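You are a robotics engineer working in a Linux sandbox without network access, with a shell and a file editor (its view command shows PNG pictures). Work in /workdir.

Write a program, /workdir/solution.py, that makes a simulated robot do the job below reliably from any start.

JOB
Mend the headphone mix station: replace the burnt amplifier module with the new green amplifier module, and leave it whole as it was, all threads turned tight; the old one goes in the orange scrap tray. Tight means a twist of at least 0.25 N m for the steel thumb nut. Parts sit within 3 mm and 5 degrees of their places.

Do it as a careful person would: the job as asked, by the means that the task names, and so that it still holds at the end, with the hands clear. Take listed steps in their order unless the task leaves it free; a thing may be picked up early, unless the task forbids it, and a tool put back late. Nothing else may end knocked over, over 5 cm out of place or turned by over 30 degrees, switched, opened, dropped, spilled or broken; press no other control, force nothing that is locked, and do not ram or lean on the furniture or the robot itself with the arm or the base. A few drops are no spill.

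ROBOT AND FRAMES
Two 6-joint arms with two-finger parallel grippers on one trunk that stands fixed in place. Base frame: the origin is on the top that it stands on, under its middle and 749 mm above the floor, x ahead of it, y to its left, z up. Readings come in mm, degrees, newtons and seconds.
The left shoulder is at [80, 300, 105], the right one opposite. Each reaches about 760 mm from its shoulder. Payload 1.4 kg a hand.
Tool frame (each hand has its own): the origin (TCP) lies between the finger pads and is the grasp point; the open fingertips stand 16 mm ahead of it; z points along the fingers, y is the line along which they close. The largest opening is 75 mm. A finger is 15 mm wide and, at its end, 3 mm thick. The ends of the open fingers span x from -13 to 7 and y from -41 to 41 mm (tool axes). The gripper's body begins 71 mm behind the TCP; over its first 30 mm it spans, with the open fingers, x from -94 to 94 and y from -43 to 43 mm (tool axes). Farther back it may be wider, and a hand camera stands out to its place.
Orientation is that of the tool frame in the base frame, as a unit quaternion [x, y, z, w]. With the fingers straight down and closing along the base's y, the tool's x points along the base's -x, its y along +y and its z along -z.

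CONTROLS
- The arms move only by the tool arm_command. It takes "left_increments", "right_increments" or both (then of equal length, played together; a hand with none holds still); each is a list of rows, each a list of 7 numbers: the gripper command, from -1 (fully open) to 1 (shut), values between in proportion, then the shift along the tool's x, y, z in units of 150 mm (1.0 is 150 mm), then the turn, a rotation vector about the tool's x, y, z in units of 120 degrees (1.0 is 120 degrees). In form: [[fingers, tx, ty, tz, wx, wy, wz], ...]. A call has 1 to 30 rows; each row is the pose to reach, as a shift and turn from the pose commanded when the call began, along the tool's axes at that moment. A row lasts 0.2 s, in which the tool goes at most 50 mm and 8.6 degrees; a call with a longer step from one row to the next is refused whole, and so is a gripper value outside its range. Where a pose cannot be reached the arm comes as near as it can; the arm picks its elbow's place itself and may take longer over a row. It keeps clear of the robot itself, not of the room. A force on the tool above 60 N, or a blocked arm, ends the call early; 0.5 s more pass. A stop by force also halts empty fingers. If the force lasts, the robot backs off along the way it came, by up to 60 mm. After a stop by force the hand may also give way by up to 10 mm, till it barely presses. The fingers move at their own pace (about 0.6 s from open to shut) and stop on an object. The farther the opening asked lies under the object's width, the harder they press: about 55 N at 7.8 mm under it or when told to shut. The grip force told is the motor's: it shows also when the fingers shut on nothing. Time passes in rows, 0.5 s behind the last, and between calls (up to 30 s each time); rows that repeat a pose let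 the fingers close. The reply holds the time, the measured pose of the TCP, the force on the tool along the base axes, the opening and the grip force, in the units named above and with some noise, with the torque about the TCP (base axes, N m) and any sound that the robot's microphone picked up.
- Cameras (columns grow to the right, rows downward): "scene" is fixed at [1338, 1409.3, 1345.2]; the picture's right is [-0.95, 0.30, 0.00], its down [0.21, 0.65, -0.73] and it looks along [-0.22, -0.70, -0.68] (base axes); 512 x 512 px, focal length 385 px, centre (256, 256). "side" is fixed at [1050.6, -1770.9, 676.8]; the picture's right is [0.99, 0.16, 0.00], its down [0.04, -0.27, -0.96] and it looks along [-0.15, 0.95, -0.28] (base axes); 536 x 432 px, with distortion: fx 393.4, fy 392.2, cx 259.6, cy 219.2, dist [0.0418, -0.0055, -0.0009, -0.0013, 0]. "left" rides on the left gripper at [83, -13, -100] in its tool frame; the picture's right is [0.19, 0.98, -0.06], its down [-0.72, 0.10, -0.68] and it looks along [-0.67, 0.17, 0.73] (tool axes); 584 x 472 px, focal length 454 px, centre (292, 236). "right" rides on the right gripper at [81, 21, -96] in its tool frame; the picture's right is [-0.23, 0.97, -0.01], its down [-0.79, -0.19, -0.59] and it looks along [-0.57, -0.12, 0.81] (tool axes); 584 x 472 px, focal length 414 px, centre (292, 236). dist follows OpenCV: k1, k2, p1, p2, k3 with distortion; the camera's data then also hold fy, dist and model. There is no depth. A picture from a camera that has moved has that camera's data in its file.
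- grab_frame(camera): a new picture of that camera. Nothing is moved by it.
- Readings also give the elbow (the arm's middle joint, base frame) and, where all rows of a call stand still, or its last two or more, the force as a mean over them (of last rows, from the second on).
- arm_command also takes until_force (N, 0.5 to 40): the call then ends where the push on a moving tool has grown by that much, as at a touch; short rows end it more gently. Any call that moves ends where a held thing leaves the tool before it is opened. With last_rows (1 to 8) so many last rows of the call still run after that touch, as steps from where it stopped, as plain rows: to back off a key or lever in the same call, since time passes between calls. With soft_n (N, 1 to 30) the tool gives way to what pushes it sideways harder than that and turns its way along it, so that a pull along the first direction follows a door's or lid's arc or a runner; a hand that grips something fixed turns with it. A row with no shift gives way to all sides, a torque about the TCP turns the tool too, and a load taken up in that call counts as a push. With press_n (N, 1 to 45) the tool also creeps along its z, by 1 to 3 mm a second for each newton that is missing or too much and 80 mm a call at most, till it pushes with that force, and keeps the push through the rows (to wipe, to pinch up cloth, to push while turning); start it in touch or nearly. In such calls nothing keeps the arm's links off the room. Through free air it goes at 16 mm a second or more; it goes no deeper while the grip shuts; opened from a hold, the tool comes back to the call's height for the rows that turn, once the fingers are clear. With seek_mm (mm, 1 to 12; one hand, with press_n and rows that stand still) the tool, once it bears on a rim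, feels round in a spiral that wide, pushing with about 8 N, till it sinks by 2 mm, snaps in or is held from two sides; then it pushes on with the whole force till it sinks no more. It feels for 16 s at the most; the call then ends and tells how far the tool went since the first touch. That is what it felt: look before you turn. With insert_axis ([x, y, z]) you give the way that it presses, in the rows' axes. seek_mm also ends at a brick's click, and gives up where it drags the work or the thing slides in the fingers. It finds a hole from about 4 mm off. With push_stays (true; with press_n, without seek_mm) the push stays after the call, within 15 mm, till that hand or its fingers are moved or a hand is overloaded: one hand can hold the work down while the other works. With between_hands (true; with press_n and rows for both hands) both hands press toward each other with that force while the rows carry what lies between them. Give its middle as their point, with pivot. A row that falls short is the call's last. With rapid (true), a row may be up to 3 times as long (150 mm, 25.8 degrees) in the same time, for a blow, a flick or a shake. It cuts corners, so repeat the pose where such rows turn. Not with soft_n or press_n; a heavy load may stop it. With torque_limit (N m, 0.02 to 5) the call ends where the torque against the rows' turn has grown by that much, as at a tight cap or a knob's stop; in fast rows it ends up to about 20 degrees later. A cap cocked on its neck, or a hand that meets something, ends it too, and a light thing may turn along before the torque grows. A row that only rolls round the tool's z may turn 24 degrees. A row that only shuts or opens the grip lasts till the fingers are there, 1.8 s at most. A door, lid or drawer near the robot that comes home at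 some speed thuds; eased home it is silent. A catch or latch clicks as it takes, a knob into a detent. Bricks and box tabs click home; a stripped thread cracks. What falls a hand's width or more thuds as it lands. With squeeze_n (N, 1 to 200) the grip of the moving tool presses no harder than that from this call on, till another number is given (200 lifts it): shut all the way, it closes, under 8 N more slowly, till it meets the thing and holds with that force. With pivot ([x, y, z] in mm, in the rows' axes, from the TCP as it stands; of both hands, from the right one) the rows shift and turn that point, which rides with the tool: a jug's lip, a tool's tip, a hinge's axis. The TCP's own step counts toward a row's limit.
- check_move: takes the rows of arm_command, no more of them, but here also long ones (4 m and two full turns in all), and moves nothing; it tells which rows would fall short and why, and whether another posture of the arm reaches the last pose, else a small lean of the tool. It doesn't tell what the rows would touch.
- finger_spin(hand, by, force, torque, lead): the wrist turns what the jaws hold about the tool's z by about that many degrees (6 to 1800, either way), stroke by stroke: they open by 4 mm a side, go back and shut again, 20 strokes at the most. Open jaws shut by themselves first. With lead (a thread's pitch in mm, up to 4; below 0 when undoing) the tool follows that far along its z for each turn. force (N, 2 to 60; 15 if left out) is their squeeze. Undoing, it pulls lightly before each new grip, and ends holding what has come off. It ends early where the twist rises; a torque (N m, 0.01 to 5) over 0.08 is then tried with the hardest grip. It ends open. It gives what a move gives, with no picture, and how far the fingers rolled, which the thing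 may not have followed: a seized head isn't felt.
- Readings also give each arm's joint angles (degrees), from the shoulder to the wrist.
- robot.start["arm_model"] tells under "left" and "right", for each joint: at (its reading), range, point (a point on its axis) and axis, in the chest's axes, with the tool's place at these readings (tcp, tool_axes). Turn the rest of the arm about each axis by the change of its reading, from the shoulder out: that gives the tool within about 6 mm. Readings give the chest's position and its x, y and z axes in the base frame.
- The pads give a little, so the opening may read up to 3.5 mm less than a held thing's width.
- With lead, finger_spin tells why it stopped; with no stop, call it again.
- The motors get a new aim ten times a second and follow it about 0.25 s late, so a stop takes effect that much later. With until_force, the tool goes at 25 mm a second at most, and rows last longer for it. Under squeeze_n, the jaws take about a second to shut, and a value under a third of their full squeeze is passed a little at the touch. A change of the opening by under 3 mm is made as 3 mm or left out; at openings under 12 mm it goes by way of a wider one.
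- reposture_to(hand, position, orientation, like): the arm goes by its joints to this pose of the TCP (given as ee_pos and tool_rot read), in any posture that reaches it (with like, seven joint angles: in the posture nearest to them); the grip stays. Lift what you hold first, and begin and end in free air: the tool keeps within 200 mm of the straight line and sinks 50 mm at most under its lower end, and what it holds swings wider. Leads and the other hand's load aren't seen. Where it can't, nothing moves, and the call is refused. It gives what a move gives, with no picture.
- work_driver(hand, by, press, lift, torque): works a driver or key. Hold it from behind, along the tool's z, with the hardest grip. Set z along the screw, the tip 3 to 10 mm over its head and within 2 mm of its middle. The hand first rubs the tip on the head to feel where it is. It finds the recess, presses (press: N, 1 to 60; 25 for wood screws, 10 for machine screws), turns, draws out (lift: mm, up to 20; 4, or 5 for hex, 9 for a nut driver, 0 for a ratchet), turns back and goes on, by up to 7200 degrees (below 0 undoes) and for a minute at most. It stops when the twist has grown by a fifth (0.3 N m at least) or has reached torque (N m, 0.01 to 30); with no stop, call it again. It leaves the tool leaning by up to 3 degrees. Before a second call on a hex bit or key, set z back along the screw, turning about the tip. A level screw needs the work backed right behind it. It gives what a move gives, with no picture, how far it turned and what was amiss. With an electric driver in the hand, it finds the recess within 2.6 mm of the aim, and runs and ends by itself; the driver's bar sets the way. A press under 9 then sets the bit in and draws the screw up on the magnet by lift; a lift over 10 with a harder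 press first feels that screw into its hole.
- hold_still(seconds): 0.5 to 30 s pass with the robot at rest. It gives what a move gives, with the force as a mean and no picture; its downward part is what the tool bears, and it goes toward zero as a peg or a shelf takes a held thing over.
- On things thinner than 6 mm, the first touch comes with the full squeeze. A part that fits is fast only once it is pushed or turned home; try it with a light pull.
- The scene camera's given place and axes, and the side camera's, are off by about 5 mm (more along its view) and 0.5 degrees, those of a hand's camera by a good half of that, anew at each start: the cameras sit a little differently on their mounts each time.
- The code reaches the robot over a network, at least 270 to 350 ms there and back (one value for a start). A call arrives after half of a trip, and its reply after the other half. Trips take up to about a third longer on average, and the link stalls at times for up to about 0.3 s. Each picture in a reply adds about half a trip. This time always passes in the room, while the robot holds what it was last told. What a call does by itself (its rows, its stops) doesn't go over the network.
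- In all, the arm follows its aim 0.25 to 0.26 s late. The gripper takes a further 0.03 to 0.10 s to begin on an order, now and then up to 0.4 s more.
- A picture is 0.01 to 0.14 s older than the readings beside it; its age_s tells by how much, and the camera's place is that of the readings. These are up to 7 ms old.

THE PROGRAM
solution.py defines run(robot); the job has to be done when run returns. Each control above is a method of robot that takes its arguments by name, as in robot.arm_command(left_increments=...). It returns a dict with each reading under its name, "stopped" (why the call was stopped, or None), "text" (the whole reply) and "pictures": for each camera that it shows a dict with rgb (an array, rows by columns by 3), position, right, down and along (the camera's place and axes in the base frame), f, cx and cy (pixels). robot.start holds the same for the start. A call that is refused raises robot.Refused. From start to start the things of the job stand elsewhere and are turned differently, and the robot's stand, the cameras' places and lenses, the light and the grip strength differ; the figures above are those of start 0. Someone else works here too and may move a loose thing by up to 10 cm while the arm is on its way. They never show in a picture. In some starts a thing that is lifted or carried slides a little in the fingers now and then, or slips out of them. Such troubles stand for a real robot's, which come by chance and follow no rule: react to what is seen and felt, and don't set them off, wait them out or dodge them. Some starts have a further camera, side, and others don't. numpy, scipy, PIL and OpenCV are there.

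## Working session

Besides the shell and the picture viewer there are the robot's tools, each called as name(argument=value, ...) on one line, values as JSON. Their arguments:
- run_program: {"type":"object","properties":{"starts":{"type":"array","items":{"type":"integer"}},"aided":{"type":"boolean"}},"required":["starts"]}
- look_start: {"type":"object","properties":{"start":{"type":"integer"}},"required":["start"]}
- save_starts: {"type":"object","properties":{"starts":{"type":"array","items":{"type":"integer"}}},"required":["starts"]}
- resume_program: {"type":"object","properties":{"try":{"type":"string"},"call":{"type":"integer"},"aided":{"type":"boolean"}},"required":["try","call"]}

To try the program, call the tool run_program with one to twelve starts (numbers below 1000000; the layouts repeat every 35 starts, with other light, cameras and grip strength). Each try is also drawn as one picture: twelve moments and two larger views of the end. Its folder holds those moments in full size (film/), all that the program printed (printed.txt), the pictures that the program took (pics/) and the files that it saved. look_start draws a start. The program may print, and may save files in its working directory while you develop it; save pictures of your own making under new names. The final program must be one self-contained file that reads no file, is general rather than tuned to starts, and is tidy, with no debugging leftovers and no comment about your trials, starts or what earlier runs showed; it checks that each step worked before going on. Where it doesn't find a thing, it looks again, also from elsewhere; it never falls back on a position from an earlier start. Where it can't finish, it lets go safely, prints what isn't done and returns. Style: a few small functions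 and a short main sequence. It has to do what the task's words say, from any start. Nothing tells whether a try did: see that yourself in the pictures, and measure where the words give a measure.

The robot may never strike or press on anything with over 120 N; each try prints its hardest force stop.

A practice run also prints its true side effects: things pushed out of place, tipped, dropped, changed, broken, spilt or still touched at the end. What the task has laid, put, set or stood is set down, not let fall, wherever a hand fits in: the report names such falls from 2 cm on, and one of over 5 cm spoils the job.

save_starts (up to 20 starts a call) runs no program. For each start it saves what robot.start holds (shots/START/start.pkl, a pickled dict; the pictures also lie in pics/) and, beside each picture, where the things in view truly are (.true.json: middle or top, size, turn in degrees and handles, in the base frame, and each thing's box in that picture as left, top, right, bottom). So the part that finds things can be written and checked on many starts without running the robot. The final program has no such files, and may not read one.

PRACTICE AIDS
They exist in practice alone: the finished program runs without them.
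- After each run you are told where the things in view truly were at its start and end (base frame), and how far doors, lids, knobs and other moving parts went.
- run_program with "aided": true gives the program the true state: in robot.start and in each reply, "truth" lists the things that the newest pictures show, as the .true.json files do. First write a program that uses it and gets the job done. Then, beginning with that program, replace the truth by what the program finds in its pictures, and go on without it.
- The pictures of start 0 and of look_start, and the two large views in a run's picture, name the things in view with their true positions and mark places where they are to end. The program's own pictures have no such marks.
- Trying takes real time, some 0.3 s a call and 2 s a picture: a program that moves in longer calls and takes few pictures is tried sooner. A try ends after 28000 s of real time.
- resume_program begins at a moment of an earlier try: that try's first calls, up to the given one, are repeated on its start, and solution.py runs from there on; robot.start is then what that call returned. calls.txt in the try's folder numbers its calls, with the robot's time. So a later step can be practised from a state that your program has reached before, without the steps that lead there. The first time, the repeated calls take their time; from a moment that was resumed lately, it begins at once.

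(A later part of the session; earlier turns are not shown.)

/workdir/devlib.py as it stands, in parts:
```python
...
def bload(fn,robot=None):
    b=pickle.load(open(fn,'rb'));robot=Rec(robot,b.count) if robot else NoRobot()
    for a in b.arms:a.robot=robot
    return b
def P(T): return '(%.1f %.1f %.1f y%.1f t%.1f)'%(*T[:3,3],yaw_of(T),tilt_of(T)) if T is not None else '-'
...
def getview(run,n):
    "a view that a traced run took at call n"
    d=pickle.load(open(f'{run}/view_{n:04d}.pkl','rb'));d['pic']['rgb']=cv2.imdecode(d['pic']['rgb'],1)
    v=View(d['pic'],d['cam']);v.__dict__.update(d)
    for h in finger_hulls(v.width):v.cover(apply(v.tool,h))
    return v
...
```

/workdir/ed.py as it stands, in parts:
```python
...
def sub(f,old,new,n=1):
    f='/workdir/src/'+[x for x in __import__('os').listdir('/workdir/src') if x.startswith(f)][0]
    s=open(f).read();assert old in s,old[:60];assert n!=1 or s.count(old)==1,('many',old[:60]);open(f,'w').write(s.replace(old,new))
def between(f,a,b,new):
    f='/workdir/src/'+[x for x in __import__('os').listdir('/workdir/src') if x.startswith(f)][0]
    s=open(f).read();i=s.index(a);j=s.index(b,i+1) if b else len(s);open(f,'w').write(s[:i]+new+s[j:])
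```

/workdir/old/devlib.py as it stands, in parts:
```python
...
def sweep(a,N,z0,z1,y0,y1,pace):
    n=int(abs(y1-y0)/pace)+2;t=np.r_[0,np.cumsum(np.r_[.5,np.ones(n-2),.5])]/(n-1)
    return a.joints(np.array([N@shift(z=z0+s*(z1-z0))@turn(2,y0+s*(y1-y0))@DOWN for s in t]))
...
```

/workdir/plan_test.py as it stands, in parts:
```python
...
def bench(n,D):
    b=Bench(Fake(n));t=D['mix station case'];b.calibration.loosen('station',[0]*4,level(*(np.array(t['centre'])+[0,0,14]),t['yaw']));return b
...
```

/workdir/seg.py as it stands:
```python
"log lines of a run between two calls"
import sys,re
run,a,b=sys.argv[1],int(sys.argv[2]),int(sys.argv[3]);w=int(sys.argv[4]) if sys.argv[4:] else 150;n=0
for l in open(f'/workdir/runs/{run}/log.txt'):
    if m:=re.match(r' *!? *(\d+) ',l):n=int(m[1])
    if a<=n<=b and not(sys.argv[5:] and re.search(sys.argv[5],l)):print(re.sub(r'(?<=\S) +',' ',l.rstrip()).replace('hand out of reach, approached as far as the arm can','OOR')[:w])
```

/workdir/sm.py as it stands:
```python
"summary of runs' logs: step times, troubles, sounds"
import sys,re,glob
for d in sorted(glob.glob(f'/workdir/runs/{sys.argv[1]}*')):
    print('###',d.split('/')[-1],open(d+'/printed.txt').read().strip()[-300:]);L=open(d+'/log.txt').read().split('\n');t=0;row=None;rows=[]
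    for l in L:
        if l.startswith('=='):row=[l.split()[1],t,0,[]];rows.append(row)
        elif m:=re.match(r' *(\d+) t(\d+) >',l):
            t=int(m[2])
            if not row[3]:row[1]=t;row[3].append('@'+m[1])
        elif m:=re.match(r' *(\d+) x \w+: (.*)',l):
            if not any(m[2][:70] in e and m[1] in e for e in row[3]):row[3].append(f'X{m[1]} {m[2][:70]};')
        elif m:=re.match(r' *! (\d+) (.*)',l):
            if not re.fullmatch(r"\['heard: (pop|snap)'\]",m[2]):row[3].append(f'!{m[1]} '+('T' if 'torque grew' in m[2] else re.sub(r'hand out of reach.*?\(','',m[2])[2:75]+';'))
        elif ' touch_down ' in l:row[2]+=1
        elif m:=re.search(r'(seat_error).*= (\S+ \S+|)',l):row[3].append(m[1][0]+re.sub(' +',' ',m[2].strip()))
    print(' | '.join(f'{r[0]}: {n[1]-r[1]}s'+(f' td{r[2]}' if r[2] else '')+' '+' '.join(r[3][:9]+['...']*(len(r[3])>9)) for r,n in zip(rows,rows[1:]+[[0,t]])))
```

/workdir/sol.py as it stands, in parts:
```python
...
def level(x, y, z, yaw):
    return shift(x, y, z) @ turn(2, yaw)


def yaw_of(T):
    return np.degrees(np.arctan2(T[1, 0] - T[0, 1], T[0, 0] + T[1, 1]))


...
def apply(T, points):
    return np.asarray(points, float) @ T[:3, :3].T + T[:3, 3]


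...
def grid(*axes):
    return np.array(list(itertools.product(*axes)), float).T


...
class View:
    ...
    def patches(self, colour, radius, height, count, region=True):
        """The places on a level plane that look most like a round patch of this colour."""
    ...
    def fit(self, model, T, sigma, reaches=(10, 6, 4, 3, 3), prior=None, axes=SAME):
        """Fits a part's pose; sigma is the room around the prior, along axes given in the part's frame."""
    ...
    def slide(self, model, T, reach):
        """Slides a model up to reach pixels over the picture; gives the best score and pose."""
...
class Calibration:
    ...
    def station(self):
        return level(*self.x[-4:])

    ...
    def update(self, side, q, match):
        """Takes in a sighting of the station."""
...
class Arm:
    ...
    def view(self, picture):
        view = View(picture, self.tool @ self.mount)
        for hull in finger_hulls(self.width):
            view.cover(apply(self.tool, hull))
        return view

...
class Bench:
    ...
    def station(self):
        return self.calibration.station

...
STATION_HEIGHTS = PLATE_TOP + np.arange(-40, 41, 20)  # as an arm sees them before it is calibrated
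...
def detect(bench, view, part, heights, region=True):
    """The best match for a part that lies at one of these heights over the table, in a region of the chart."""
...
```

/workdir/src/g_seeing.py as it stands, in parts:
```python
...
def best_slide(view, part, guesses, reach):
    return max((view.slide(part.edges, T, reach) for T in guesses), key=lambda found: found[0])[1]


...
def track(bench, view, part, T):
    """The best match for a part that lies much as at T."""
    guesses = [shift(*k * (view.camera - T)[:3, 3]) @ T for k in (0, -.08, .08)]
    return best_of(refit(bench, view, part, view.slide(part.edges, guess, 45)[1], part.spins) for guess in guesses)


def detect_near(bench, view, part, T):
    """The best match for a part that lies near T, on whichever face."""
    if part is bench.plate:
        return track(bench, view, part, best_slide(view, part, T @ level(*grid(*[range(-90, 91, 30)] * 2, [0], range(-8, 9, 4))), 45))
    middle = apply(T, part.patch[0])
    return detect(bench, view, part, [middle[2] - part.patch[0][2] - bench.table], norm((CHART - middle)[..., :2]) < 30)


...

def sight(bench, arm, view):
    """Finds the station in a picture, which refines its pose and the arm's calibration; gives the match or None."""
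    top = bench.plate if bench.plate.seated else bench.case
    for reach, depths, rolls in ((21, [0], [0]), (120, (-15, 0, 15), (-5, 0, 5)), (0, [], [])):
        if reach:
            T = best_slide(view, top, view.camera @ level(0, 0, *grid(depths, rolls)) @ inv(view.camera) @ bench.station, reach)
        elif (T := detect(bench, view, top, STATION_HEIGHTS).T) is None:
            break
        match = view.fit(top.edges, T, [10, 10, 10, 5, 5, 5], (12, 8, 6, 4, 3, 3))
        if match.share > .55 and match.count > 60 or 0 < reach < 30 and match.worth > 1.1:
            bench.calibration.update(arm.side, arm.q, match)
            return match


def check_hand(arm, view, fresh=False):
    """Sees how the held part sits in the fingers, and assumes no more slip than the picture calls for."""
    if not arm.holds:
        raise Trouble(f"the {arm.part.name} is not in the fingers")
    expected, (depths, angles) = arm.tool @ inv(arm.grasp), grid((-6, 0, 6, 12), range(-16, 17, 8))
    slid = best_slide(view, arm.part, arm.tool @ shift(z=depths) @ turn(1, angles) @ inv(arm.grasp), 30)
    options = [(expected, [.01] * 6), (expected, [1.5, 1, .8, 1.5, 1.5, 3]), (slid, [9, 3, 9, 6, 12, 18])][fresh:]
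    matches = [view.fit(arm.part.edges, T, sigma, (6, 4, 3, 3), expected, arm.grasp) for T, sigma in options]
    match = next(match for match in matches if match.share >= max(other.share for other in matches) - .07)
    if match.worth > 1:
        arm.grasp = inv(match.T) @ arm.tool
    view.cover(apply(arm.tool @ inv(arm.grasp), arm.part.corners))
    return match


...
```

run_program(starts=[52,53,54,55,56,58,59])

```text
start 52: the program ran to its end; ended at 1886 s after 1071 calls; force stops 0; side effects: none; picture: runs/056_start52/film.png
truly, at the start (base frame, mm): mix station case middle [339.0, 34.0, 22.0], turned 44.0 degrees; mix station faceplate middle [339.0, 34.0, 44.0], turned 44.0 degrees; green amplifier module middle [384.0, 308.0, 14.0], turned -95.0 degrees; steel thumb nut middle [254.0, -1.0, 43.0], turned 44.0 degrees; steel thumb nut middle [377.0, 119.0, 43.0], turned 44.0 degrees; red level knob middle [301.0, -47.0, 48.0], turned 44.0 degrees; yellow level knob middle [331.0, -18.0, 48.0], turned 44.0 degrees; green level knob middle [361.0, 11.0, 48.0], turned 44.0 degrees; blue level knob middle [391.0, 41.0, 48.0], turned 44.0 degrees; white level knob middle [422.0, 70.0, 48.0], turned 44.0 degrees; orange scrap tray top [248.0, 278.0, 6.0], turned 168.0 degrees; grey spares board middle [300.0, 267.0, 1.0], turned 83.0 degrees; orange scrap tray middle [248.0, 278.0, 13.0], turned 168.0 degrees; white fan box inner wall middle [342.0, 265.0, -173.0], turned to 0.0 degrees (shut 90.0, open 0.0); blue album cassette middle [283.0, -289.0, -270.0], turned -174.0 degrees; blue album cassette middle [287.0, -333.0, -270.0], turned -176.0 degrees
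truly, at the end (base frame, mm): mix station case middle [339.0, 35.0, 22.0], turned 44.0 degrees; mix station faceplate middle [339.0, 36.0, 44.0], turned 43.0 degrees; green amplifier module middle [323.0, 52.0, 18.0], turned 43.0 degrees; steel thumb nut middle [253.0, 0.0, 43.0], turned -171.0 degrees; steel thumb nut middle [378.0, 119.0, 43.0], turned -137.0 degrees; red level knob middle [300.0, -46.0, 48.0], turned 42.0 degrees; yellow level knob middle [331.0, -17.0, 48.0], turned 43.0 degrees; green level knob middle [361.0, 12.0, 48.0], turned 43.0 degrees; blue level knob middle [392.0, 41.0, 48.0], turned 43.0 degrees; white level knob middle [422.0, 70.0, 48.0], turned 44.0 degrees; burnt amplifier module middle [249.0, 279.0, 18.0], turned 166.0 degrees; orange scrap tray top [248.0, 278.0, 6.0], turned 168.0 degrees; orange scrap tray middle [248.0, 278.0, 13.0], turned 168.0 degrees; grey spares board middle [300.0, 267.0, 1.0], turned 83.0 degrees; pink polishing cloth middle [113.0, -572.0, 11.0], its own corners [[124.0, -684.0, -6.0], [106.0, -590.0, -6.0], [24.0, -514.0, -6.0], [211.0, -557.0, -6.0]], 32% lying open; yellow kids t-shirt middle [38.0, 549.0, 25.0], its own corners (two of the hem, then the upper outer ends) [[117.0, 554.0, -6.0], [45.0, 545.0, -6.0], [-11.0, 648.0, -6.0], [93.0, 473.0, -6.0]], the middle of its top edge [-46.0, 572.0, -2.0], 20% lying open
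truly, parts that move: white fan box inner wall turns from 90 (shut) to 0 (open) degrees: 0 at the start, 0 to 0 on the way, 0 at the end

start 53: the program ran to its end; ended at 2099 s after 1184 calls; force stops 0; side effects: none; picture: runs/056_start53/film.png
truly, at the start (base frame, mm): mix station case middle [322.0, -180.0, 20.0], turned 78.0 degrees; mix station faceplate middle [322.0, -180.0, 43.0], turned 78.0 degrees; green amplifier module middle [288.0, 335.0, 4.0], turned 169.0 degrees; steel thumb nut middle [270.0, -256.0, 42.0], turned 78.0 degrees; steel thumb nut middle [307.0, -88.0, 42.0], turned 78.0 degrees; red level knob middle [335.0, -269.0, 47.0], turned 78.0 degrees; yellow level knob middle [344.0, -228.0, 47.0], turned 78.0 degrees; green level knob middle [353.0, -187.0, 47.0], turned 78.0 degrees; blue level knob middle [362.0, -146.0, 47.0], turned 78.0 degrees; white level knob middle [371.0, -105.0, 47.0], turned 78.0 degrees; orange scrap tray top [198.0, 199.0, 4.0], turned -33.0 degrees; grey spares board middle [253.0, 246.0, -1.0], turned 102.0 degrees; orange scrap tray middle [198.0, 199.0, 11.0], turned -33.0 degrees; pink polishing cloth middle [163.0, -602.0, 10.0], its own corners [[184.0, -712.0, -7.0], [158.0, -620.0, -8.0], [68.0, -553.0, -8.0], [259.0, -577.0, -8.0]], 32% lying open
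truly, at the end (base frame, mm): mix station case middle [323.0, -180.0, 20.0], turned 77.0 degrees; mix station faceplate middle [323.0, -180.0, 43.0], turned 77.0 degrees; green amplifier module middle [299.0, -175.0, 17.0], turned 78.0 degrees; steel thumb nut middle [270.0, -256.0, 42.0], turned 91.0 degrees; steel thumb nut middle [309.0, -88.0, 42.0], turned -128.0 degrees; red level knob middle [335.0, -269.0, 47.0], turned 76.0 degrees; yellow level knob middle [344.0, -228.0, 47.0], turned 76.0 degrees; green level knob middle [354.0, -187.0, 47.0], turned 75.0 degrees; blue level knob middle [363.0, -146.0, 47.0], turned 76.0 degrees; white level knob middle [373.0, -105.0, 47.0], turned 76.0 degrees; burnt amplifier module middle [198.0, 198.0, 16.0], turned -2.0 degrees; orange scrap tray top [198.0, 199.0, 4.0], turned -33.0 degrees; grey spares board middle [253.0, 246.0, -1.0], turned 102.0 degrees; orange scrap tray middle [198.0, 199.0, 11.0], turned -33.0 degrees; pink polishing cloth middle [163.0, -602.0, 10.0], its own corners [[184.0, -712.0, -7.0], [158.0, -620.0, -8.0], [68.0, -553.0, -8.0], [259.0, -577.0, -8.0]], 32% lying open; yellow kids t-shirt middle [-23.0, 507.0, 23.0], its own corners (two of the hem, then the upper outer ends) [[55.0, 520.0, -7.0], [-15.0, 503.0, -7.0], [-82.0, 600.0, -8.0], [40.0, 436.0, -8.0]], the middle of its top edge [-108.0, 520.0, -4.0], 20% lying open

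start 54: the program ran to its end; ended at 1410 s after 697 calls; force stops 0; side effects: none; picture: runs/056_start54/film.png
truly, at the start (base frame, mm): mix station case middle [203.0, -107.0, 27.0], turned 92.0 degrees; mix station faceplate middle [203.0, -107.0, 50.0], turned 92.0 degrees; green amplifier module middle [337.0, 286.0, 19.0], turned 16.0 degrees; steel thumb nut middle [172.0, -194.0, 49.0], turned 92.0 degrees; steel thumb nut middle [165.0, -22.0, 49.0], turned 92.0 degrees; red level knob middle [238.0, -189.0, 54.0], turned 92.0 degrees; yellow level knob middle [236.0, -147.0, 54.0], turned 92.0 degrees; green level knob middle [235.0, -105.0, 54.0], turned 92.0 degrees; blue level knob middle [233.0, -63.0, 54.0], turned 92.0 degrees; white level knob middle [231.0, -21.0, 54.0], turned 92.0 degrees; orange scrap tray top [210.0, 237.0, 11.0], turned 101.0 degrees; grey spares board middle [254.0, 232.0, 6.0], turned 93.0 degrees; orange scrap tray middle [210.0, 237.0, 18.0], turned 101.0 degrees; yellow kids t-shirt middle [50.0, 519.0, 30.0], its own corners (two of the hem, then the upper outer ends) [[129.0, 521.0, 0.0], [56.0, 515.0, -1.0], [4.0, 619.0, -1.0], [102.0, 440.0, -1.0]], the middle of its top edge [-33.0, 544.0, 3.0], 20% lying open
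truly, at the end (base frame, mm): mix station case middle [147.0, -104.0, 27.0], turned 130.0 degrees; mix station faceplate middle [147.0, -104.0, 50.0], turned 130.0 degrees; green amplifier module middle [337.0, 286.0, 19.0], turned 16.0 degrees; steel thumb nut middle [339.0, -198.0, 6.0], turned 137.0 degrees; steel thumb nut middle [65.0, -61.0, 49.0], turned 131.0 degrees; red level knob middle [327.0, -104.0, 9.0], turned 108.0 degrees; yellow level knob middle [314.0, 26.0, 9.0], turned 61.0 degrees; green level knob middle [312.0, -43.0, 9.0], turned 74.0 degrees; blue level knob middle [253.0, 63.0, 9.0], turned 106.0 degrees; white level knob middle [147.0, 79.0, 9.0], turned 119.0 degrees; orange scrap tray top [210.0, 237.0, 11.0], turned 101.0 degrees; orange scrap tray middle [210.0, 237.0, 18.0], turned 101.0 degrees; grey spares board middle [254.0, 232.0, 6.0], turned 93.0 degrees; yellow kids t-shirt middle [50.0, 519.0, 30.0], its own corners (two of the hem, then the upper outer ends) [[129.0, 521.0, 0.0], [56.0, 515.0, -1.0], [4.0, 619.0, -1.0], [102.0, 440.0, -1.0]], the middle of its top edge [-33.0, 544.0, 3.0], 20% lying open
FAILED 7 take off the right thumb nut the right thumb nut is not where it was

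start 55: the program ran to its end; ended at 1926 s after 1111 calls; force stops 0; side effects: none; picture: runs/056_start55/film.png
truly, at the start (base frame, mm): mix station case middle [279.0, -217.0, 20.0], turned -53.0 degrees; mix station faceplate middle [279.0, -217.0, 42.0], turned -53.0 degrees; green amplifier module middle [84.0, -523.0, 11.0], turned -141.0 degrees; steel thumb nut middle [358.0, -265.0, 41.0], turned -53.0 degrees; red level knob middle [203.0, -170.0, 46.0], turned -53.0 degrees; yellow level knob middle [228.0, -203.0, 46.0], turned -53.0 degrees; green level knob middle [254.0, -237.0, 46.0], turned -53.0 degrees; blue level knob middle [279.0, -270.0, 46.0], turned -53.0 degrees; white level knob middle [305.0, -303.0, 46.0], turned -53.0 degrees; orange scrap tray top [156.0, -486.0, 4.0], turned 109.0 degrees; pink polishing cloth middle [326.0, 353.0, 9.0], its own corners [[323.0, 465.0, -8.0], [334.0, 371.0, -9.0], [412.0, 290.0, -9.0], [228.0, 344.0, -9.0]], 32% lying open; mix station leaflet middle [631.0, -236.0, 225.0], turned -96.0 degrees; care kit leaflet middle [652.0, 219.0, 225.0], turned -93.0 degrees; orange scrap tray middle [156.0, -486.0, 11.0], turned 109.0 degrees; grey spares board middle [113.0, -483.0, -1.0], turned -88.0 degrees; box leaflet middle [602.0, -680.0, 225.0], turned -93.0 degrees
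truly, at the end (base frame, mm): mix station case middle [279.0, -217.0, 20.0], turned -52.0 degrees; mix station faceplate middle [279.0, -218.0, 42.0], turned -52.0 degrees; green amplifier module middle [297.0, -202.0, 16.0], turned -52.0 degrees; steel thumb nut middle [253.0, -129.0, 41.0], turned 38.0 degrees; steel thumb nut middle [358.0, -264.0, 41.0], turned 110.0 degrees; yellow level knob middle [228.0, -204.0, 46.0], turned -50.0 degrees; green level knob middle [253.0, -237.0, 46.0], turned -52.0 degrees; blue level knob middle [279.0, -270.0, 46.0], turned -52.0 degrees; white level knob middle [305.0, -303.0, 46.0], turned -52.0 degrees; burnt amplifier module middle [155.0, -487.0, 16.0], turned 139.0 degrees; orange scrap tray top [156.0, -486.0, 4.0], turned 109.0 degrees; pink polishing cloth middle [326.0, 353.0, 9.0], its own corners [[323.0, 465.0, -8.0], [334.0, 371.0, -9.0], [412.0, 290.0, -9.0], [228.0, 344.0, -9.0]], 32% lying open; orange scrap tray middle [156.0, -486.0, 11.0], turned 109.0 degrees; grey spares board middle [113.0, -483.0, -1.0], turned -88.0 degrees; mix station leaflet middle [631.0, -236.0, 225.0], turned -96.0 degrees; care kit leaflet middle [652.0, 219.0, 225.0], turned -93.0 degrees

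start 56: the program ran to its end; ended at 2137 s after 1249 calls; force stops 0; side effects: none; picture: runs/056_start56/film.png
truly, at the start (base frame, mm): mix station case middle [220.0, 16.0, 23.0], turned 70.0 degrees; mix station faceplate middle [220.0, 16.0, 46.0], turned 70.0 degrees; green amplifier module middle [352.0, 240.0, 15.0], turned -105.0 degrees; steel thumb nut middle [158.0, -53.0, 45.0], turned 70.0 degrees; steel thumb nut middle [217.0, 108.0, 45.0], turned 70.0 degrees; red level knob middle [221.0, -74.0, 50.0], turned 70.0 degrees; yellow level knob middle [235.0, -34.0, 50.0], turned 70.0 degrees; green level knob middle [250.0, 5.0, 50.0], turned 70.0 degrees; blue level knob middle [264.0, 45.0, 50.0], turned 70.0 degrees; white level knob middle [279.0, 84.0, 50.0], turned 70.0 degrees; orange scrap tray top [215.0, 257.0, 7.0], turned -18.0 degrees; grey spares board middle [264.0, 278.0, 2.0], turned 96.0 degrees; orange scrap tray middle [215.0, 257.0, 14.0], turned -18.0 degrees; pink polishing cloth middle [137.0, -583.0, 13.0], its own corners [[151.0, -695.0, -4.0], [130.0, -602.0, -5.0], [45.0, -529.0, -5.0], [234.0, -565.0, -5.0]], 32% lying open; brown goods board middle [176.0, 483.0, -168.0], turned 97.0 degrees
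truly, at the end (base frame, mm): mix station case middle [220.0, 16.0, 23.0], turned 70.0 degrees; mix station faceplate middle [220.0, 15.0, 46.0], turned 70.0 degrees; green amplifier module middle [197.0, 24.0, 19.0], turned 70.0 degrees; steel thumb nut middle [158.0, -54.0, 45.0], turned 153.0 degrees; steel thumb nut middle [217.0, 108.0, 45.0], turned 75.0 degrees; red level knob middle [221.0, -74.0, 50.0], turned 70.0 degrees; yellow level knob middle [235.0, -35.0, 50.0], turned 70.0 degrees; green level knob middle [250.0, 5.0, 50.0], turned 70.0 degrees; blue level knob middle [264.0, 44.0, 50.0], turned 68.0 degrees; white level knob middle [279.0, 84.0, 50.0], turned 70.0 degrees; burnt amplifier module middle [216.0, 257.0, 19.0], turned -19.0 degrees; orange scrap tray top [215.0, 257.0, 7.0], turned -18.0 degrees; grey spares board middle [264.0, 278.0, 2.0], turned 96.0 degrees; orange scrap tray middle [215.0, 257.0, 14.0], turned -18.0 degrees; pink polishing cloth middle [137.0, -583.0, 13.0], its own corners [[151.0, -695.0, -4.0], [130.0, -602.0, -5.0], [45.0, -529.0, -5.0], [234.0, -565.0, -5.0]], 32% lying open; yellow kids t-shirt middle [17.0, 534.0, 26.0], its own corners (two of the hem, then the upper outer ends) [[96.0, 542.0, -4.0], [24.0, 530.0, -4.0], [-37.0, 630.0, -5.0], [75.0, 460.0, -5.0]], the middle of its top edge [-68.0, 553.0, -1.0], 20% lying open

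start 58: the program ran to its end; ended at 1930 s after 1023 calls; force stops 0; side effects: none; picture: runs/056_start58/film.png
truly, at the start (base frame, mm): mix station case middle [247.0, -193.0, 27.0], turned -103.0 degrees; mix station faceplate middle [247.0, -193.0, 50.0], turned -103.0 degrees; green amplifier module middle [61.0, -601.0, 10.0], turned 82.0 degrees; steel thumb nut middle [299.0, -117.0, 49.0], turned -103.0 degrees; steel thumb nut middle [262.0, -285.0, 49.0], turned -103.0 degrees; red level knob middle [234.0, -104.0, 54.0], turned -103.0 degrees; yellow level knob middle [225.0, -145.0, 54.0], turned -103.0 degrees; green level knob middle [216.0, -186.0, 54.0], turned -103.0 degrees; blue level knob middle [207.0, -227.0, 54.0], turned -103.0 degrees; white level knob middle [198.0, -268.0, 54.0], turned -103.0 degrees; orange scrap tray top [268.0, -525.0, 11.0], turned 159.0 degrees; pink polishing cloth middle [253.0, 304.0, 16.0], its own corners [[230.0, 414.0, -1.0], [258.0, 323.0, -1.0], [349.0, 257.0, -1.0], [158.0, 278.0, -1.0]], 32% lying open; care kit leaflet middle [597.0, 228.0, 233.0], turned -83.0 degrees; mix station leaflet middle [643.0, -215.0, 233.0], turned -84.0 degrees; orange scrap tray middle [268.0, -525.0, 18.0], turned 159.0 degrees; grey spares board middle [183.0, -539.0, 6.0], turned -88.0 degrees
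truly, at the end (base frame, mm): mix station case middle [250.0, -192.0, 27.0], turned -103.0 degrees; mix station faceplate middle [250.0, -192.0, 50.0], turned -103.0 degrees; green amplifier module middle [273.0, -198.0, 23.0], turned -102.0 degrees; steel thumb nut middle [302.0, -116.0, 49.0], turned 69.0 degrees; steel thumb nut middle [264.0, -284.0, 49.0], turned -75.0 degrees; red level knob middle [237.0, -104.0, 54.0], turned -103.0 degrees; yellow level knob middle [228.0, -144.0, 54.0], turned -102.0 degrees; green level knob middle [218.0, -185.0, 54.0], turned -103.0 degrees; blue level knob middle [209.0, -226.0, 54.0], turned -103.0 degrees; white level knob middle [200.0, -267.0, 54.0], turned -103.0 degrees; burnt amplifier module middle [269.0, -525.0, 23.0], turned -51.0 degrees; orange scrap tray top [268.0, -525.0, 11.0], turned 159.0 degrees; pink polishing cloth middle [253.0, 304.0, 16.0], its own corners [[230.0, 414.0, -1.0], [258.0, 323.0, -1.0], [349.0, 257.0, -1.0], [158.0, 278.0, -1.0]], 32% lying open; orange scrap tray middle [268.0, -525.0, 18.0], turned 159.0 degrees; grey spares board middle [183.0, -540.0, 6.0], turned -88.0 degrees; care kit leaflet middle [597.0, 228.0, 233.0], turned -83.0 degrees

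start 59: the program ran to its end; ended at 1944 s after 1118 calls; force stops 0; side effects: none; picture: runs/056_start59/film.png
truly, at the start (base frame, mm): mix station case middle [291.0, -98.0, 27.0], turned -22.0 degrees; mix station faceplate middle [291.0, -98.0, 49.0], turned -22.0 degrees; green amplifier module middle [38.0, -502.0, 19.0], turned 128.0 degrees; steel thumb nut middle [224.0, -34.0, 48.0], turned -22.0 degrees; steel thumb nut middle [383.0, -98.0, 48.0], turned -22.0 degrees; red level knob middle [201.0, -96.0, 53.0], turned -22.0 degrees; yellow level knob middle [240.0, -111.0, 53.0], turned -22.0 degrees; green level knob middle [279.0, -127.0, 53.0], turned -22.0 degrees; blue level knob middle [317.0, -143.0, 53.0], turned -22.0 degrees; white level knob middle [356.0, -159.0, 53.0], turned -22.0 degrees; orange scrap tray top [165.0, -577.0, 11.0], turned -77.0 degrees; pink polishing cloth middle [324.0, 284.0, 16.0], its own corners [[323.0, 396.0, -1.0], [333.0, 302.0, -1.0], [410.0, 220.0, -1.0], [226.0, 277.0, -1.0]], 32% lying open; mix station leaflet middle [629.0, -299.0, 232.0], turned -94.0 degrees; care kit leaflet middle [648.0, 145.0, 232.0], turned -94.0 degrees; orange scrap tray middle [165.0, -577.0, 18.0], turned -77.0 degrees; grey spares board middle [125.0, -564.0, 6.0], turned -94.0 degrees
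truly, at the end (base frame, mm): mix station case middle [293.0, -95.0, 27.0], turned -22.0 degrees; mix station faceplate middle [294.0, -95.0, 49.0], turned -22.0 degrees; green amplifier module middle [302.0, -73.0, 23.0], turned -21.0 degrees; steel thumb nut middle [226.0, -32.0, 48.0], turned 178.0 degrees; steel thumb nut middle [385.0, -96.0, 48.0], turned -166.0 degrees; red level knob middle [203.0, -94.0, 53.0], turned -22.0 degrees; yellow level knob middle [242.0, -109.0, 53.0], turned -22.0 degrees; green level knob middle [281.0, -125.0, 53.0], turned -23.0 degrees; blue level knob middle [320.0, -141.0, 53.0], turned -22.0 degrees; white level knob middle [359.0, -157.0, 53.0], turned -22.0 degrees; burnt amplifier module middle [163.0, -578.0, 23.0], turned 164.0 degrees; orange scrap tray top [165.0, -577.0, 11.0], turned -77.0 degrees; pink polishing cloth middle [324.0, 284.0, 16.0], its own corners [[323.0, 396.0, -1.0], [333.0, 302.0, -1.0], [410.0, 220.0, -1.0], [226.0, 277.0, -1.0]], 32% lying open; orange scrap tray middle [165.0, -577.0, 18.0], turned -77.0 degrees; grey spares board middle [125.0, -564.0, 6.0], turned -94.0 degrees; mix station leaflet middle [629.0, -299.0, 232.0], turned -94.0 degrees
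```

```bash
cd /workdir; python sm.py 056
```

```text
### 056_start52 
0: 252s @0 | 1: 64s @111 | 2: 59s @153 | 3: 71s @195 | 4: 76s @238 | 5: 58s @286 | 6: 207s @328 | 7: 204s @431 | 8: 34s @533 | 9: 77s @559 | 10: 68s td2 @606 s1.50 -0.06 | 11: 57s td1 @655 | 12: 192s td1 @702 !784 T s1.12 3.55 | 13: 218s td1 @792 !879 T s0.16 -1.68 | 14: 49s td1 @887 s0.53 -0.98 | 15: 51s td1 @920 s0.33 -0.50 | 16: 48s td1 @963 s-0.02 0.02 | 17: 46s td1 @994 s0.04 0.20 | 18: 45s td1 @1031 s-0.15 0.37
### 056_start53 
0: 227s @0 | 1: 70s @101 | 2: 61s @143 | 3: 64s @183 | 4: 66s @224 | 5: 76s @267 | 6: 201s @315 | 7: 196s @411 | 8: 35s @507 | 9: 105s @533 | 10: 169s td2 @602 X673 the new module has slid in the fingers; s1.52 0.70 | 11: 52s td1 @737 | 12: 214s td1 @776 !860 T s-0.24 3.76 | 13: 240s td1 @868 !969 T s-0.72 6.28 | 14: 57s td1 @977 s0.28 -0.33 | 15: 119s td1 @1017 X1021 the yellow knob is not where it was; s0.44 0.13 | 16: 44s td1 @1080 s-0.05 -2.45 | 17: 42s td1 @1112 s-0.02 -0.60 | 18: 46s td1 @1144 s0.52 -0.84
### 056_start54 FAILED 7 take off the right thumb nut the right thumb nut is not where it was
0: 253s @0 | 1: 70s @107 | 2: 63s @151 | 3: 71s @194 | 4: 70s @239 | 5: 78s @283 | 6: 206s @327 | 7: 538s @429 X437 the right thumb nut is not where it was; X467 the station is nowhere to be seen; X473 the right thumb nut is not where it was; X503 the station is nowhere to be seen; X509 the right thumb nut is not where it was; X539 the station is nowhere to be seen; X547 the right thumb nut is not where it was; X579 the station is nowhere to be seen; ...
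### 056_start55 
0: 289s @0 | 1: 71s @125 | 2: 60s @170 | 3: 58s @211 | 4: 59s @251 | 5: 69s @292 | 6: 206s @337 | 7: 196s @435 | 8: 35s @535 | 9: 77s @561 | 10: 108s td5 @609 s0.65 0.09 | 11: 58s td1 @702 | 12: 208s td1 @751 !833 T s-0.58 1.29 | 13: 200s td1 @841 !923 T s-0.53 -1.83 | 14: 56s td1 @931 s0.17 1.02 | 15: 47s td1 @974 s0.82 1.28 | 16: 43s td1 @1011 s-0.46 -0.19 | 17: 42s td1 @1043 s-0.10 0.21 | 18: 35s td1 @1076 s-0.63 -0.03
### 056_start56 
0: 243s @0 | 1: 69s @105 | 2: 72s @148 | 3: 64s @192 | 4: 52s @233 | 5: 56s @270 | 6: 196s @309 | 7: 201s @405 | 8: 45s @509 | 9: 119s @537 | 10: 89s td3 @607 s0.20 0.57 | 11: 73s td1 @674 | 12: 209s td1 @722 !815 T s0.26 8.16 | 13: 226s td1 @823 !910 T s0.45 5.13 | 14: 44s td1 @918 s-1.00 0.26 | 15: 39s td1 @951 s-1.45 -0.50 | 16: 64s td1 @983 s-0.37 0.66 | 17: 229s td9 @1033 X1161 the blue knob does not go in; s0.80 -1.80 | 18: 37s td1 @1216 s0.11 -0.16
### 056_start58 
0: 257s @0 | 1: 79s @113 | 2: 73s @156 | 3: 60s @198 | 4: 61s @236 | 5: 63s @276 | 6: 227s @317 | 7: 196s @423 | 8: 37s @517 | 9: 70s @545 | 10: 54s td1 @592 s1.00 1.03 | 11: 58s td1 @626 | 12: 239s td1 @667 !756 T s-1.05 -9.22 | 13: 218s td1 @764 !851 T s0.11 0.20 | 14: 53s td1 @859 s-0.08 -0.02 | 15: 43s td1 @893 s0.28 0.43 | 16: 43s td1 @920 s-0.33 -0.11 | 17: 53s td1 @949 s-0.20 -0.79 | 18: 37s td1 @990 s-0.46 -0.11
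### 056_start59 
0: 259s @0 | 1: 59s @109 | 2: 63s @148 | 3: 60s @190 | 4: 55s @230 | 5: 64s @267 | 6: 201s @308 | 7: 192s @403 | 8: 38s @500 | 9: 73s @528 | 10: 147s td5 @572 s0.83 -0.15 | 11: 59s td1 @700 | 12: 222s td1 @749 !837 T s0.91 -6.84 | 13: 214s td1 @845 !935 T s-0.46 0.78 | 14: 48s td1 @943 s-1.93 0.28 | 15: 41s td1 @976 s0.10 -0.03 | 16: 44s td1 @1008 s0.00 -0.40 | 17: 46s td1 @1039 s-0.42 -0.56 | 18: 49s td1 @1073 s0.39 -0.17
```

```bash
cd /workdir && python seg.py 056_start54 415 475 170 "track" | cut -c1-170 | head -40; ls runs/056_start54 | grep view_04[3-6] | tr '\n' ' '; cat lv.py | head -20; cat src/d_calibration.py
```

```text
 415 push right -4 [ 72.52 -24.93 138.2 67.57 11.68 -71.28] = F[ 0.8 -3.1 -3.1] w23.4 seat[ 3.88 -2.1 10.38 2.79 -1.9 -152.44]
 416 push right -7 [ 72.52 -24.93 138.2 67.57 11.68 -71.28] = F[ 0.7 -0.2 -3. ] w23.4 seat[ 3.29 -2.01 13.06 2.59 -1.81 -152.47]
 419 check_hand right = M1.00/38 (173.9 -192.7 70.1 y-59.2 t1.4) [ -3.6 -1.74 22.35 15.47 5.1 -155.13] w23.2
419 unscrew left thumb nut = M1.00/38 (173.9 -192.7 70.1 y-59.2 t1.4) cpu10
419 t798 > pick_up left thumb nut
419 pick_up left thumb nut = right
419 t798 > park right
 419 plan_spot right left thumb nut (-3.6 -1.7 22.3 y-143.5 t168.3) = (337.6 -196.5 -0.3 y-65.4 t0.0) 270.08
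 422 check_hand right = M1.00/38 (336.3 -197.7 24.2 y-65.7 t0.2) [ -3.6 -1.74 22.35 15.47 5.1 -155.13] w23.2
 422 t804 > set_down right (337.6 -196.5 -0.3 y-65.4 t0.0)
  424 t806 > let_go right
  429 locate left thumb nut = True (337.5 -196.8 0.7 y-65.8 t0.6)
== 7 take off the right thumb nut
429 t811 > unscrew right thumb nut
 429 t811 > loosen right thumb nut
  429 plan_hold right thumb nut = left (0.0 0.0 20.5 y-120.0 t180.0) (-75.0 -4.2 15.7 y154.2 t151.5) 64.32 cpu13
  429 t811 > take left right thumb nut (0.0 0.0 20.5 y-120.0 t180.0)
   437 x take: the right thumb nut is not where it was
  437 x loosen: the right thumb nut is not where it was
 437 x unscrew: the right thumb nut is not where it was
437 t840 > recover
 441 t846 > find_station
  467 x find_station: the station is nowhere to be seen
467 t893 > unscrew right thumb nut
 467 t893 > loosen right thumb nut
  467 plan_hold right thumb nut = left (0.0 0.0 20.5 y-135.0 t179.9) (-95.7 -10.7 15.9 y119.4 t170.1) 67.79 cpu13
  467 t893 > take left right thumb nut (0.0 0.0 20.5 y-135.0 t179.9)
   473 x take: the right thumb nut is not where it was
  473 x loosen: the right thumb nut is not where it was
 473 x unscrew: the right thumb nut is not where it was
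473 t920 > recover
view_0437.pkl view_0446.pkl view_0449.pkl view_0452.pkl view_0455.pkl view_0458.pkl view_0461.pkl view_0464.pkl view_0467.pkl "montage of a traced run's views: lv.py run [calls...]"
from devlib import *
from m import mont
import glob
run='runs/'+sys.argv[1];ns=[int(x) for x in sys.argv[2:]] or sorted(int(f[-8:-4]) for f in glob.glob(run+'/view_*.pkl'))
ims=[]
for n in ns:
    v=getview(run,n);im=v.rgb[...,::-1].copy();cv2.putText(im,f'{n} {v.side}',(5,28),0,1,(0,255,255),2);ims.append(im)
k=1 if len(ims)<2 else 2 if len(ims)<5 else 3 if len(ims)<10 else 4 if len(ims)<17 else 6
mont('v/m1.png',ims,k,min(1,2.6/k))
# ------------------------------------------------------------------ calibration


class Calibration:
    """Kalman filter over each arm's joint offsets, play, tool error and mounting error, and the station's pose."""

    ARM_SIGMA = np.array([[1.5, 1.2, 1.5, 2.5, 2, 2.5], [.13, .08, .08, .16, .16, .08],
                          [.8, .6, .8, .25, .25, .6], [3, 3, 3, .5, .7, .01]])
    PLACE = dict(zip(SHOULDER, np.arange(48).reshape(2, 4, 6)))

    def __init__(self):
        self.x = np.zeros(52)
        self.P = np.diag(np.append([self.ARM_SIGMA] * 2, [30.] * 4) ** 2)

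    def offsets(self, side):
        return self.x[self.PLACE[side][0]]

    def mounting(self, side):
        return exp6(self.x[self.PLACE[side][3]])

    def tool(self, side, q, x=None):
        """The tool's true pose at these joint readings."""
        offsets, play, tool, mounting = (self.x if x is None else x)[self.PLACE[side]]
        return forward(side, q + offsets + play, exp6(mounting)) @ exp6(tool)

    def joints(self, side, T):
        """The joint readings at which the tool truly has this pose."""
        offsets, play, tool, mounting = self.x[self.PLACE[side]]
        return inverse(side, T @ inv(exp6(tool)), exp6(mounting)) - offsets - play

    @property
    def station(self):
        return level(*self.x[-4:])

    def restart_station(self, T):
        """Forgets where the station was; it stands near T."""
        self.x[-4:] = *T[:3, 3], yaw_of(T)
        self.P[-4:, -4:] += np.eye(4) * 30 ** 2

    def moved(self, side, travel):
        """Joints that turn lose what was known of their play, and the offsets drift with the posture."""
        offsets, play = self.PLACE[side][:2]
        keep = np.ones_like(self.x)
        keep[play] = .5 * np.exp(-np.abs(travel) / 20) + .5 * np.exp(-np.abs(travel) / 1)
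        self.x, self.P = self.x * keep, self.P * np.outer(keep, keep)
        self.P[play, play] += (1 - keep[play] ** 2) * self.ARM_SIGMA[1] ** 2
        self.P[offsets, offsets] += 5e-5 * np.abs(travel)

    def update(self, side, q, match):
        """Takes in a sighting of the station."""
        in_tool = inv(self.tool(side, q)) @ match.T
        self.moved(side, np.full(6, .3))

        def miss(x):
            return log6(inv(self.tool(side, q, x) @ in_tool) @ level(*x[-4:]))
        noise = match.covariance + np.diag(np.square([.1, .1, .15, .08, .08, .06]))
        self.P[-4:, -4:] += np.diag(np.square([.15, .15, 0, .04]))
        x, H = self.x, np.zeros((6, len(self.x)))
        for first in (True, False):
            error = miss(x)
            for k in np.append(self.PLACE[side], range(-4, 0)):
                H[:, k] = (miss(x + .01 * np.eye(len(x))[k]) - error) / .01
            if first and error @ np.linalg.solve(H @ self.P @ H.T + noise, error) > 25:
                self.P[-4:, -4:] += np.diag(np.square([norm(error[:2]), norm(error[:2]), 0, error[5]]))
            gain = self.P @ H.T @ np.linalg.inv(H @ self.P @ H.T + noise)
            x = self.x - gain @ (error + H @ (self.x - x))
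        self.x, self.P = x, self.P - gain @ H @ self.P
        self.P = (self.P + self.P.T) / 2
```

```bash
cd /workdir && python lv.py 056_start54 429 437 446 449 452 455 458 461 464; cat > x.py <<'E'
from devlib import *
b=bload('runs/056_start54/ck07.pkl')
for n in (429,437,446,449,452,455,458,461,464,467):
    v=getview('runs/056_start54',n);m=detect(b,v,b.plate,STATION_HEIGHTS)
    T=level(147-203+b.station[0,3],-104+107+b.station[1,3],b.station[2,3],38+yaw_of(b.station))
    m2=v.fit(b.plate.edges,v.slide(b.plate.edges,T,30)[1],[10,10,10,5,5,5],(12,8,6,4,3,3))
    print(n,'detect %.2f/%d'%(m.share,m.count),P(m.T),'true %.2f/%d'%(m2.share,m2.count),P(m2.T),'patch',apply(T,b.plate.patch[0]).round(),v.patches(b.plate.colour,17,b.table+47,3).round().tolist())
E
OMP_NUM_THREADS=1 python x.py
```

```text
429 detect 0.26/17 (282.2 -105.6 35.2 y-87.4 t5.6) true 0.00/0 (153.3 -104.8 39.5 y130.6 t0.0) patch [141. -51.  47.] [[264.0, -150.0, 47.0], [348.0, -201.0, 47.0], [231.0, -204.0, 47.0]]
437 detect 0.10/20 (224.0 50.0 84.7 y-139.6 t3.1) true 0.93/224 (143.4 -104.3 42.7 y130.7 t0.1) patch [141. -51.  47.] [[213.0, 51.0, 47.0], [153.0, -51.0, 47.0], [117.0, -27.0, 47.0]]
446 detect 0.11/37 (247.7 -7.3 79.9 y-178.7 t3.0) true 0.84/263 (143.4 -103.1 43.0 y131.2 t0.1) patch [141. -51.  47.] [[228.0, 36.0, 47.0], [411.0, -30.0, 47.0], [303.0, -183.0, 47.0]]
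449 detect 0.55/52 (514.2 -29.6 80.4 y-179.5 t2.8) true 1.00/397 (145.6 -104.3 41.6 y130.9 t0.7) patch [141. -51.  47.] [[495.0, 18.0, 47.0], [111.0, -282.0, 47.0], [552.0, -294.0, 47.0]]
452 detect 0.31/140 (509.3 -125.2 26.9 y88.6 t0.4) true 1.00/197 (145.1 -106.0 40.8 y130.9 t1.3) patch [141. -51.  47.] [[612.0, -177.0, 47.0], [513.0, -105.0, 47.0], [621.0, -285.0, 47.0]]
455 detect 0.25/66 (89.9 -96.8 75.7 y41.1 t1.5) true 0.98/333 (143.7 -102.9 42.3 y131.0 t0.6) patch [141. -51.  47.] [[144.0, -114.0, 47.0], [324.0, -159.0, 47.0], [243.0, 63.0, 47.0]]
458 detect 0.33/99 (457.5 -98.8 56.4 y-88.4 t1.8) true 1.00/94 (144.6 -106.1 40.8 y130.8 t1.3) patch [141. -51.  47.] [[420.0, -144.0, 47.0], [492.0, -216.0, 47.0], [477.0, -138.0, 47.0]]
461 detect 0.34/149 (604.9 -296.0 40.3 y92.4 t2.2) true 0.50/19 (155.1 -114.7 47.3 y130.8 t0.3) patch [141. -51.  47.] [[627.0, -264.0, 47.0], [528.0, -192.0, 47.0], [627.0, -336.0, 47.0]]
464 detect 0.08/35 (266.9 119.3 3.5 y-69.3 t2.1) true 0.99/398 (144.5 -102.0 42.7 y131.2 t0.5) patch [141. -51.  47.] [[228.0, 51.0, 47.0], [459.0, 6.0, 47.0], [522.0, 33.0, 47.0]]
467 detect 0.26/90 (245.8 -126.5 39.8 y-53.8 t0.6) true 0.89/190 (143.3 -101.4 39.2 y131.5 t0.6) patch [141. -51.  47.] [[237.0, -189.0, 47.0], [321.0, -228.0, 47.0], [432.0, -222.0, 47.0]]
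```

View /workdir/v/m1.png

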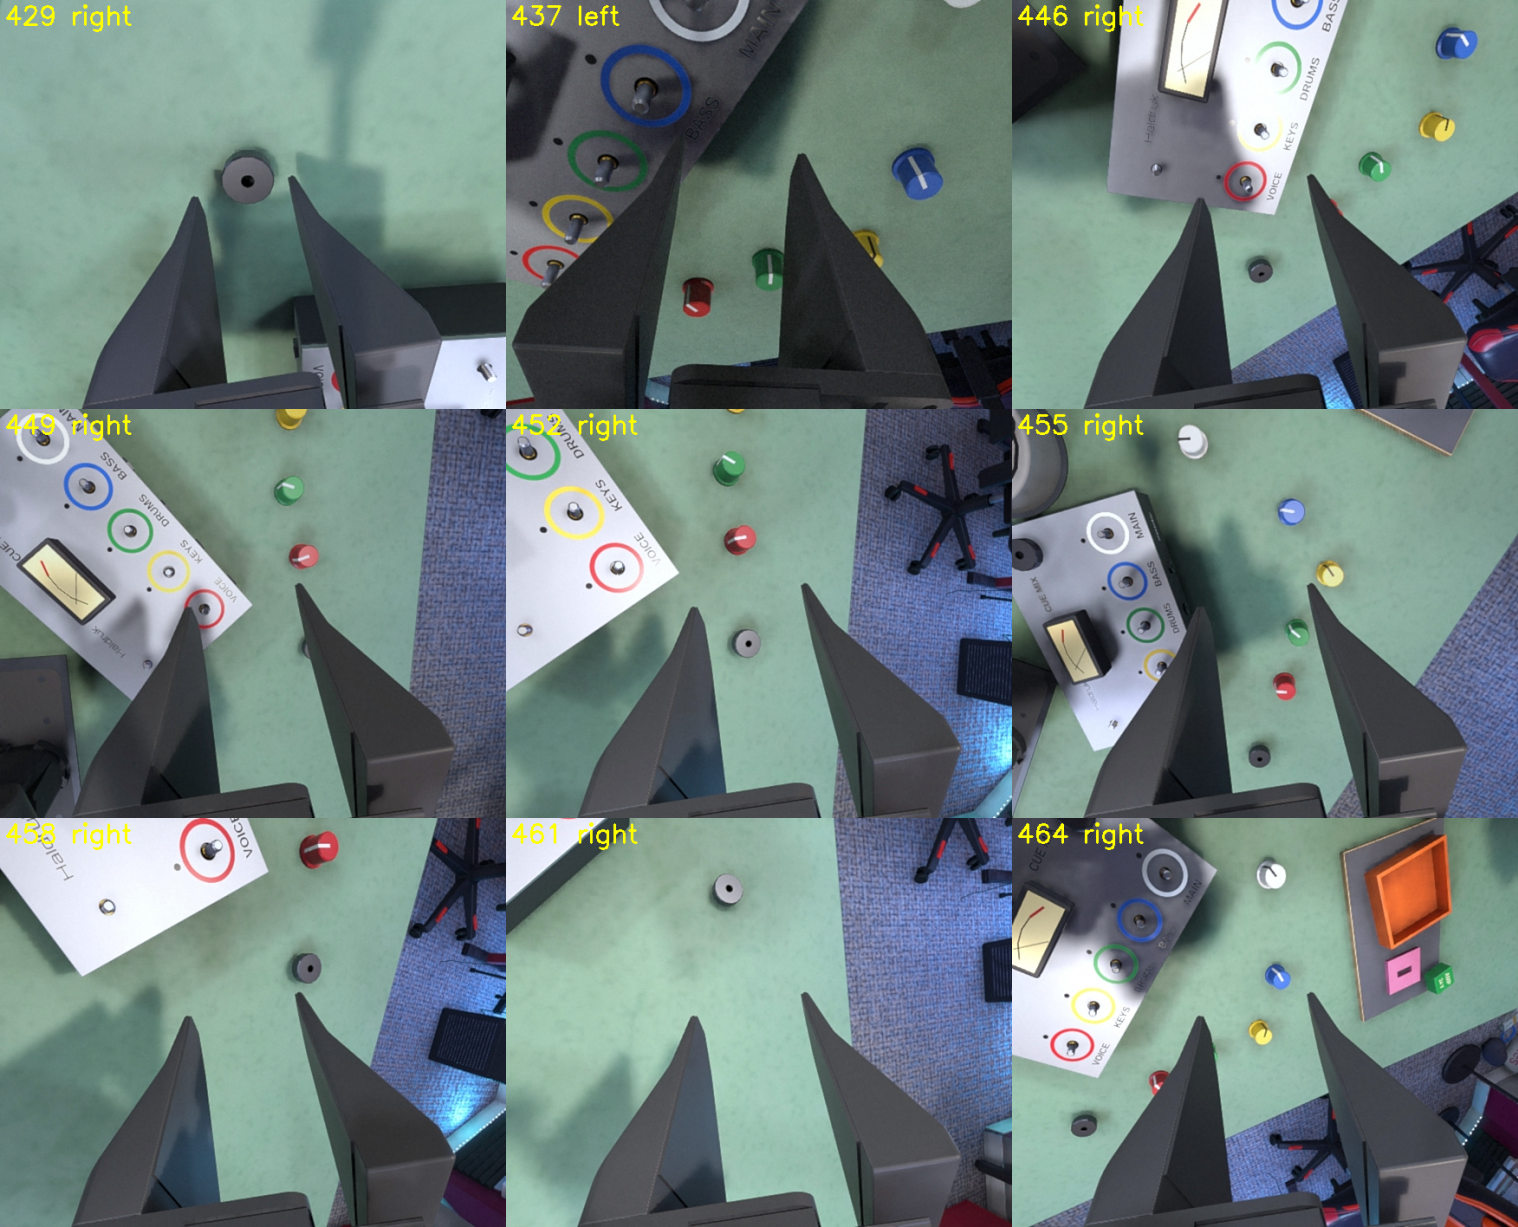

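```bash
cd /workdir && python - <<'E'
from ed import *
sub('g','''def detect_near(bench, view, part, T):
    """The best match for a part that lies near T, on whichever face."""
    if part is bench.plate:
        return track(bench, view, part, best_slide(view, part, T @ level(*grid(*[range(-90, 91, 30)] * 2, [0], range(-8, 9, 4))), 45))
''','''def sweep(view, part, T):
    """The likeliest pose of the faceplate or the case, if it was shoved and turned from T."""
    return best_slide(view, part, level(*T[:3, 3], 0) @ level(*grid(*[range(-105, 106, 35)] * 2, [0], range(0, 360, 5))), 39)


def detect_near(bench, view, part, T):
    """The best match for a part that lies near T, on whichever face."""
    if part is bench.plate:
        return track(bench, view, part, sweep(view, part, T))
''')
between('g','def sight(','def check_hand','''def sight(bench, arm, view, anywhere=False):
    """Finds the station in a picture, which refines its pose and the arm's calibration; gives the match or None."""
    top = bench.plate if bench.plate.seated else bench.case
    for effort in range(2 + anywhere):
        T = sweep(view, top, bench.station) if effort > 1 else bench.station
        errors = level(0, 0, *grid((-15, 0, 15), (-5, 0, 5))) if effort else [SAME]
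        T = best_slide(view, top, view.camera @ errors @ inv(view.camera) @ T, 120 if effort else 21)
        match = view.fit(top.edges, T, [10, 10, 10, 5, 5, 5], (12, 8, 6, 4, 3, 3))
        if match.share > .55 and match.count > 60 or not effort and match.worth > 1.1:
            bench.calibration.update(arm.side, arm.q, match)
            return match


''')
E
cat ed.py; grep -n "def sight" -A 20 src/g_seeing.py | tail -9; grep -h " sight " runs/05[1236]*/log.txt | awk '$1<130' | sed 's/[][]/ /g' | awk '{d=sqrt($5*$5+$6*$6+$7*$7); if(d>35||$10>5||$10<-5)print}' | head -20
```

```text
"small editing helpers"
def sub(f,old,new,n=1):
    f='/workdir/src/'+[x for x in __import__('os').listdir('/workdir/src') if x.startswith(f)][0]
    s=open(f).read();assert old in s,old[:60];assert n!=1 or s.count(old)==1,('many',old[:60]);open(f,'w').write(s.replace(old,new))
def between(f,a,b,new):
    f='/workdir/src/'+[x for x in __import__('os').listdir('/workdir/src') if x.startswith(f)][0]
    s=open(f).read();i=s.index(a);j=s.index(b,i+1) if b else len(s);open(f,'w').write(s[:i]+new+s[j:])
184-
185-def check_hand(arm, view, fresh=False):
186-    """Sees how the held part sits in the fingers, and assumes no more slip than the picture calls for."""
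187-    if not arm.holds:
188-        raise Trouble(f"the {arm.part.name} is not in the fingers")
189-    expected, (depths, angles) = arm.tool @ inv(arm.grasp), grid((-6, 0, 6, 12), range(-16, 17, 8))
190-    slid = best_slide(view, arm.part, arm.tool @ shift(z=depths) @ turn(1, angles) @ inv(arm.grasp), 30)
191-    options = [(expected, [.01] * 6), (expected, [1.5, 1, .8, 1.5, 1.5, 3]), (slid, [9, 3, 9, 6, 12, 18])][fresh:]
192-    matches = [view.fit(arm.part.edges, T, sigma, (6, 4, 3, 3), expected, arm.grasp) for T, sigma in options]
 48 sight left 0.94/217   33.56 -17.    20.44   0.33  -4.57  -0.38  moved   19.83 -13.55   0.97 
 66 sight left 0.87/405  19.83 37.74 -0.94  1.22  2.87  0.62  moved  31.42 33.07  1.24 
```

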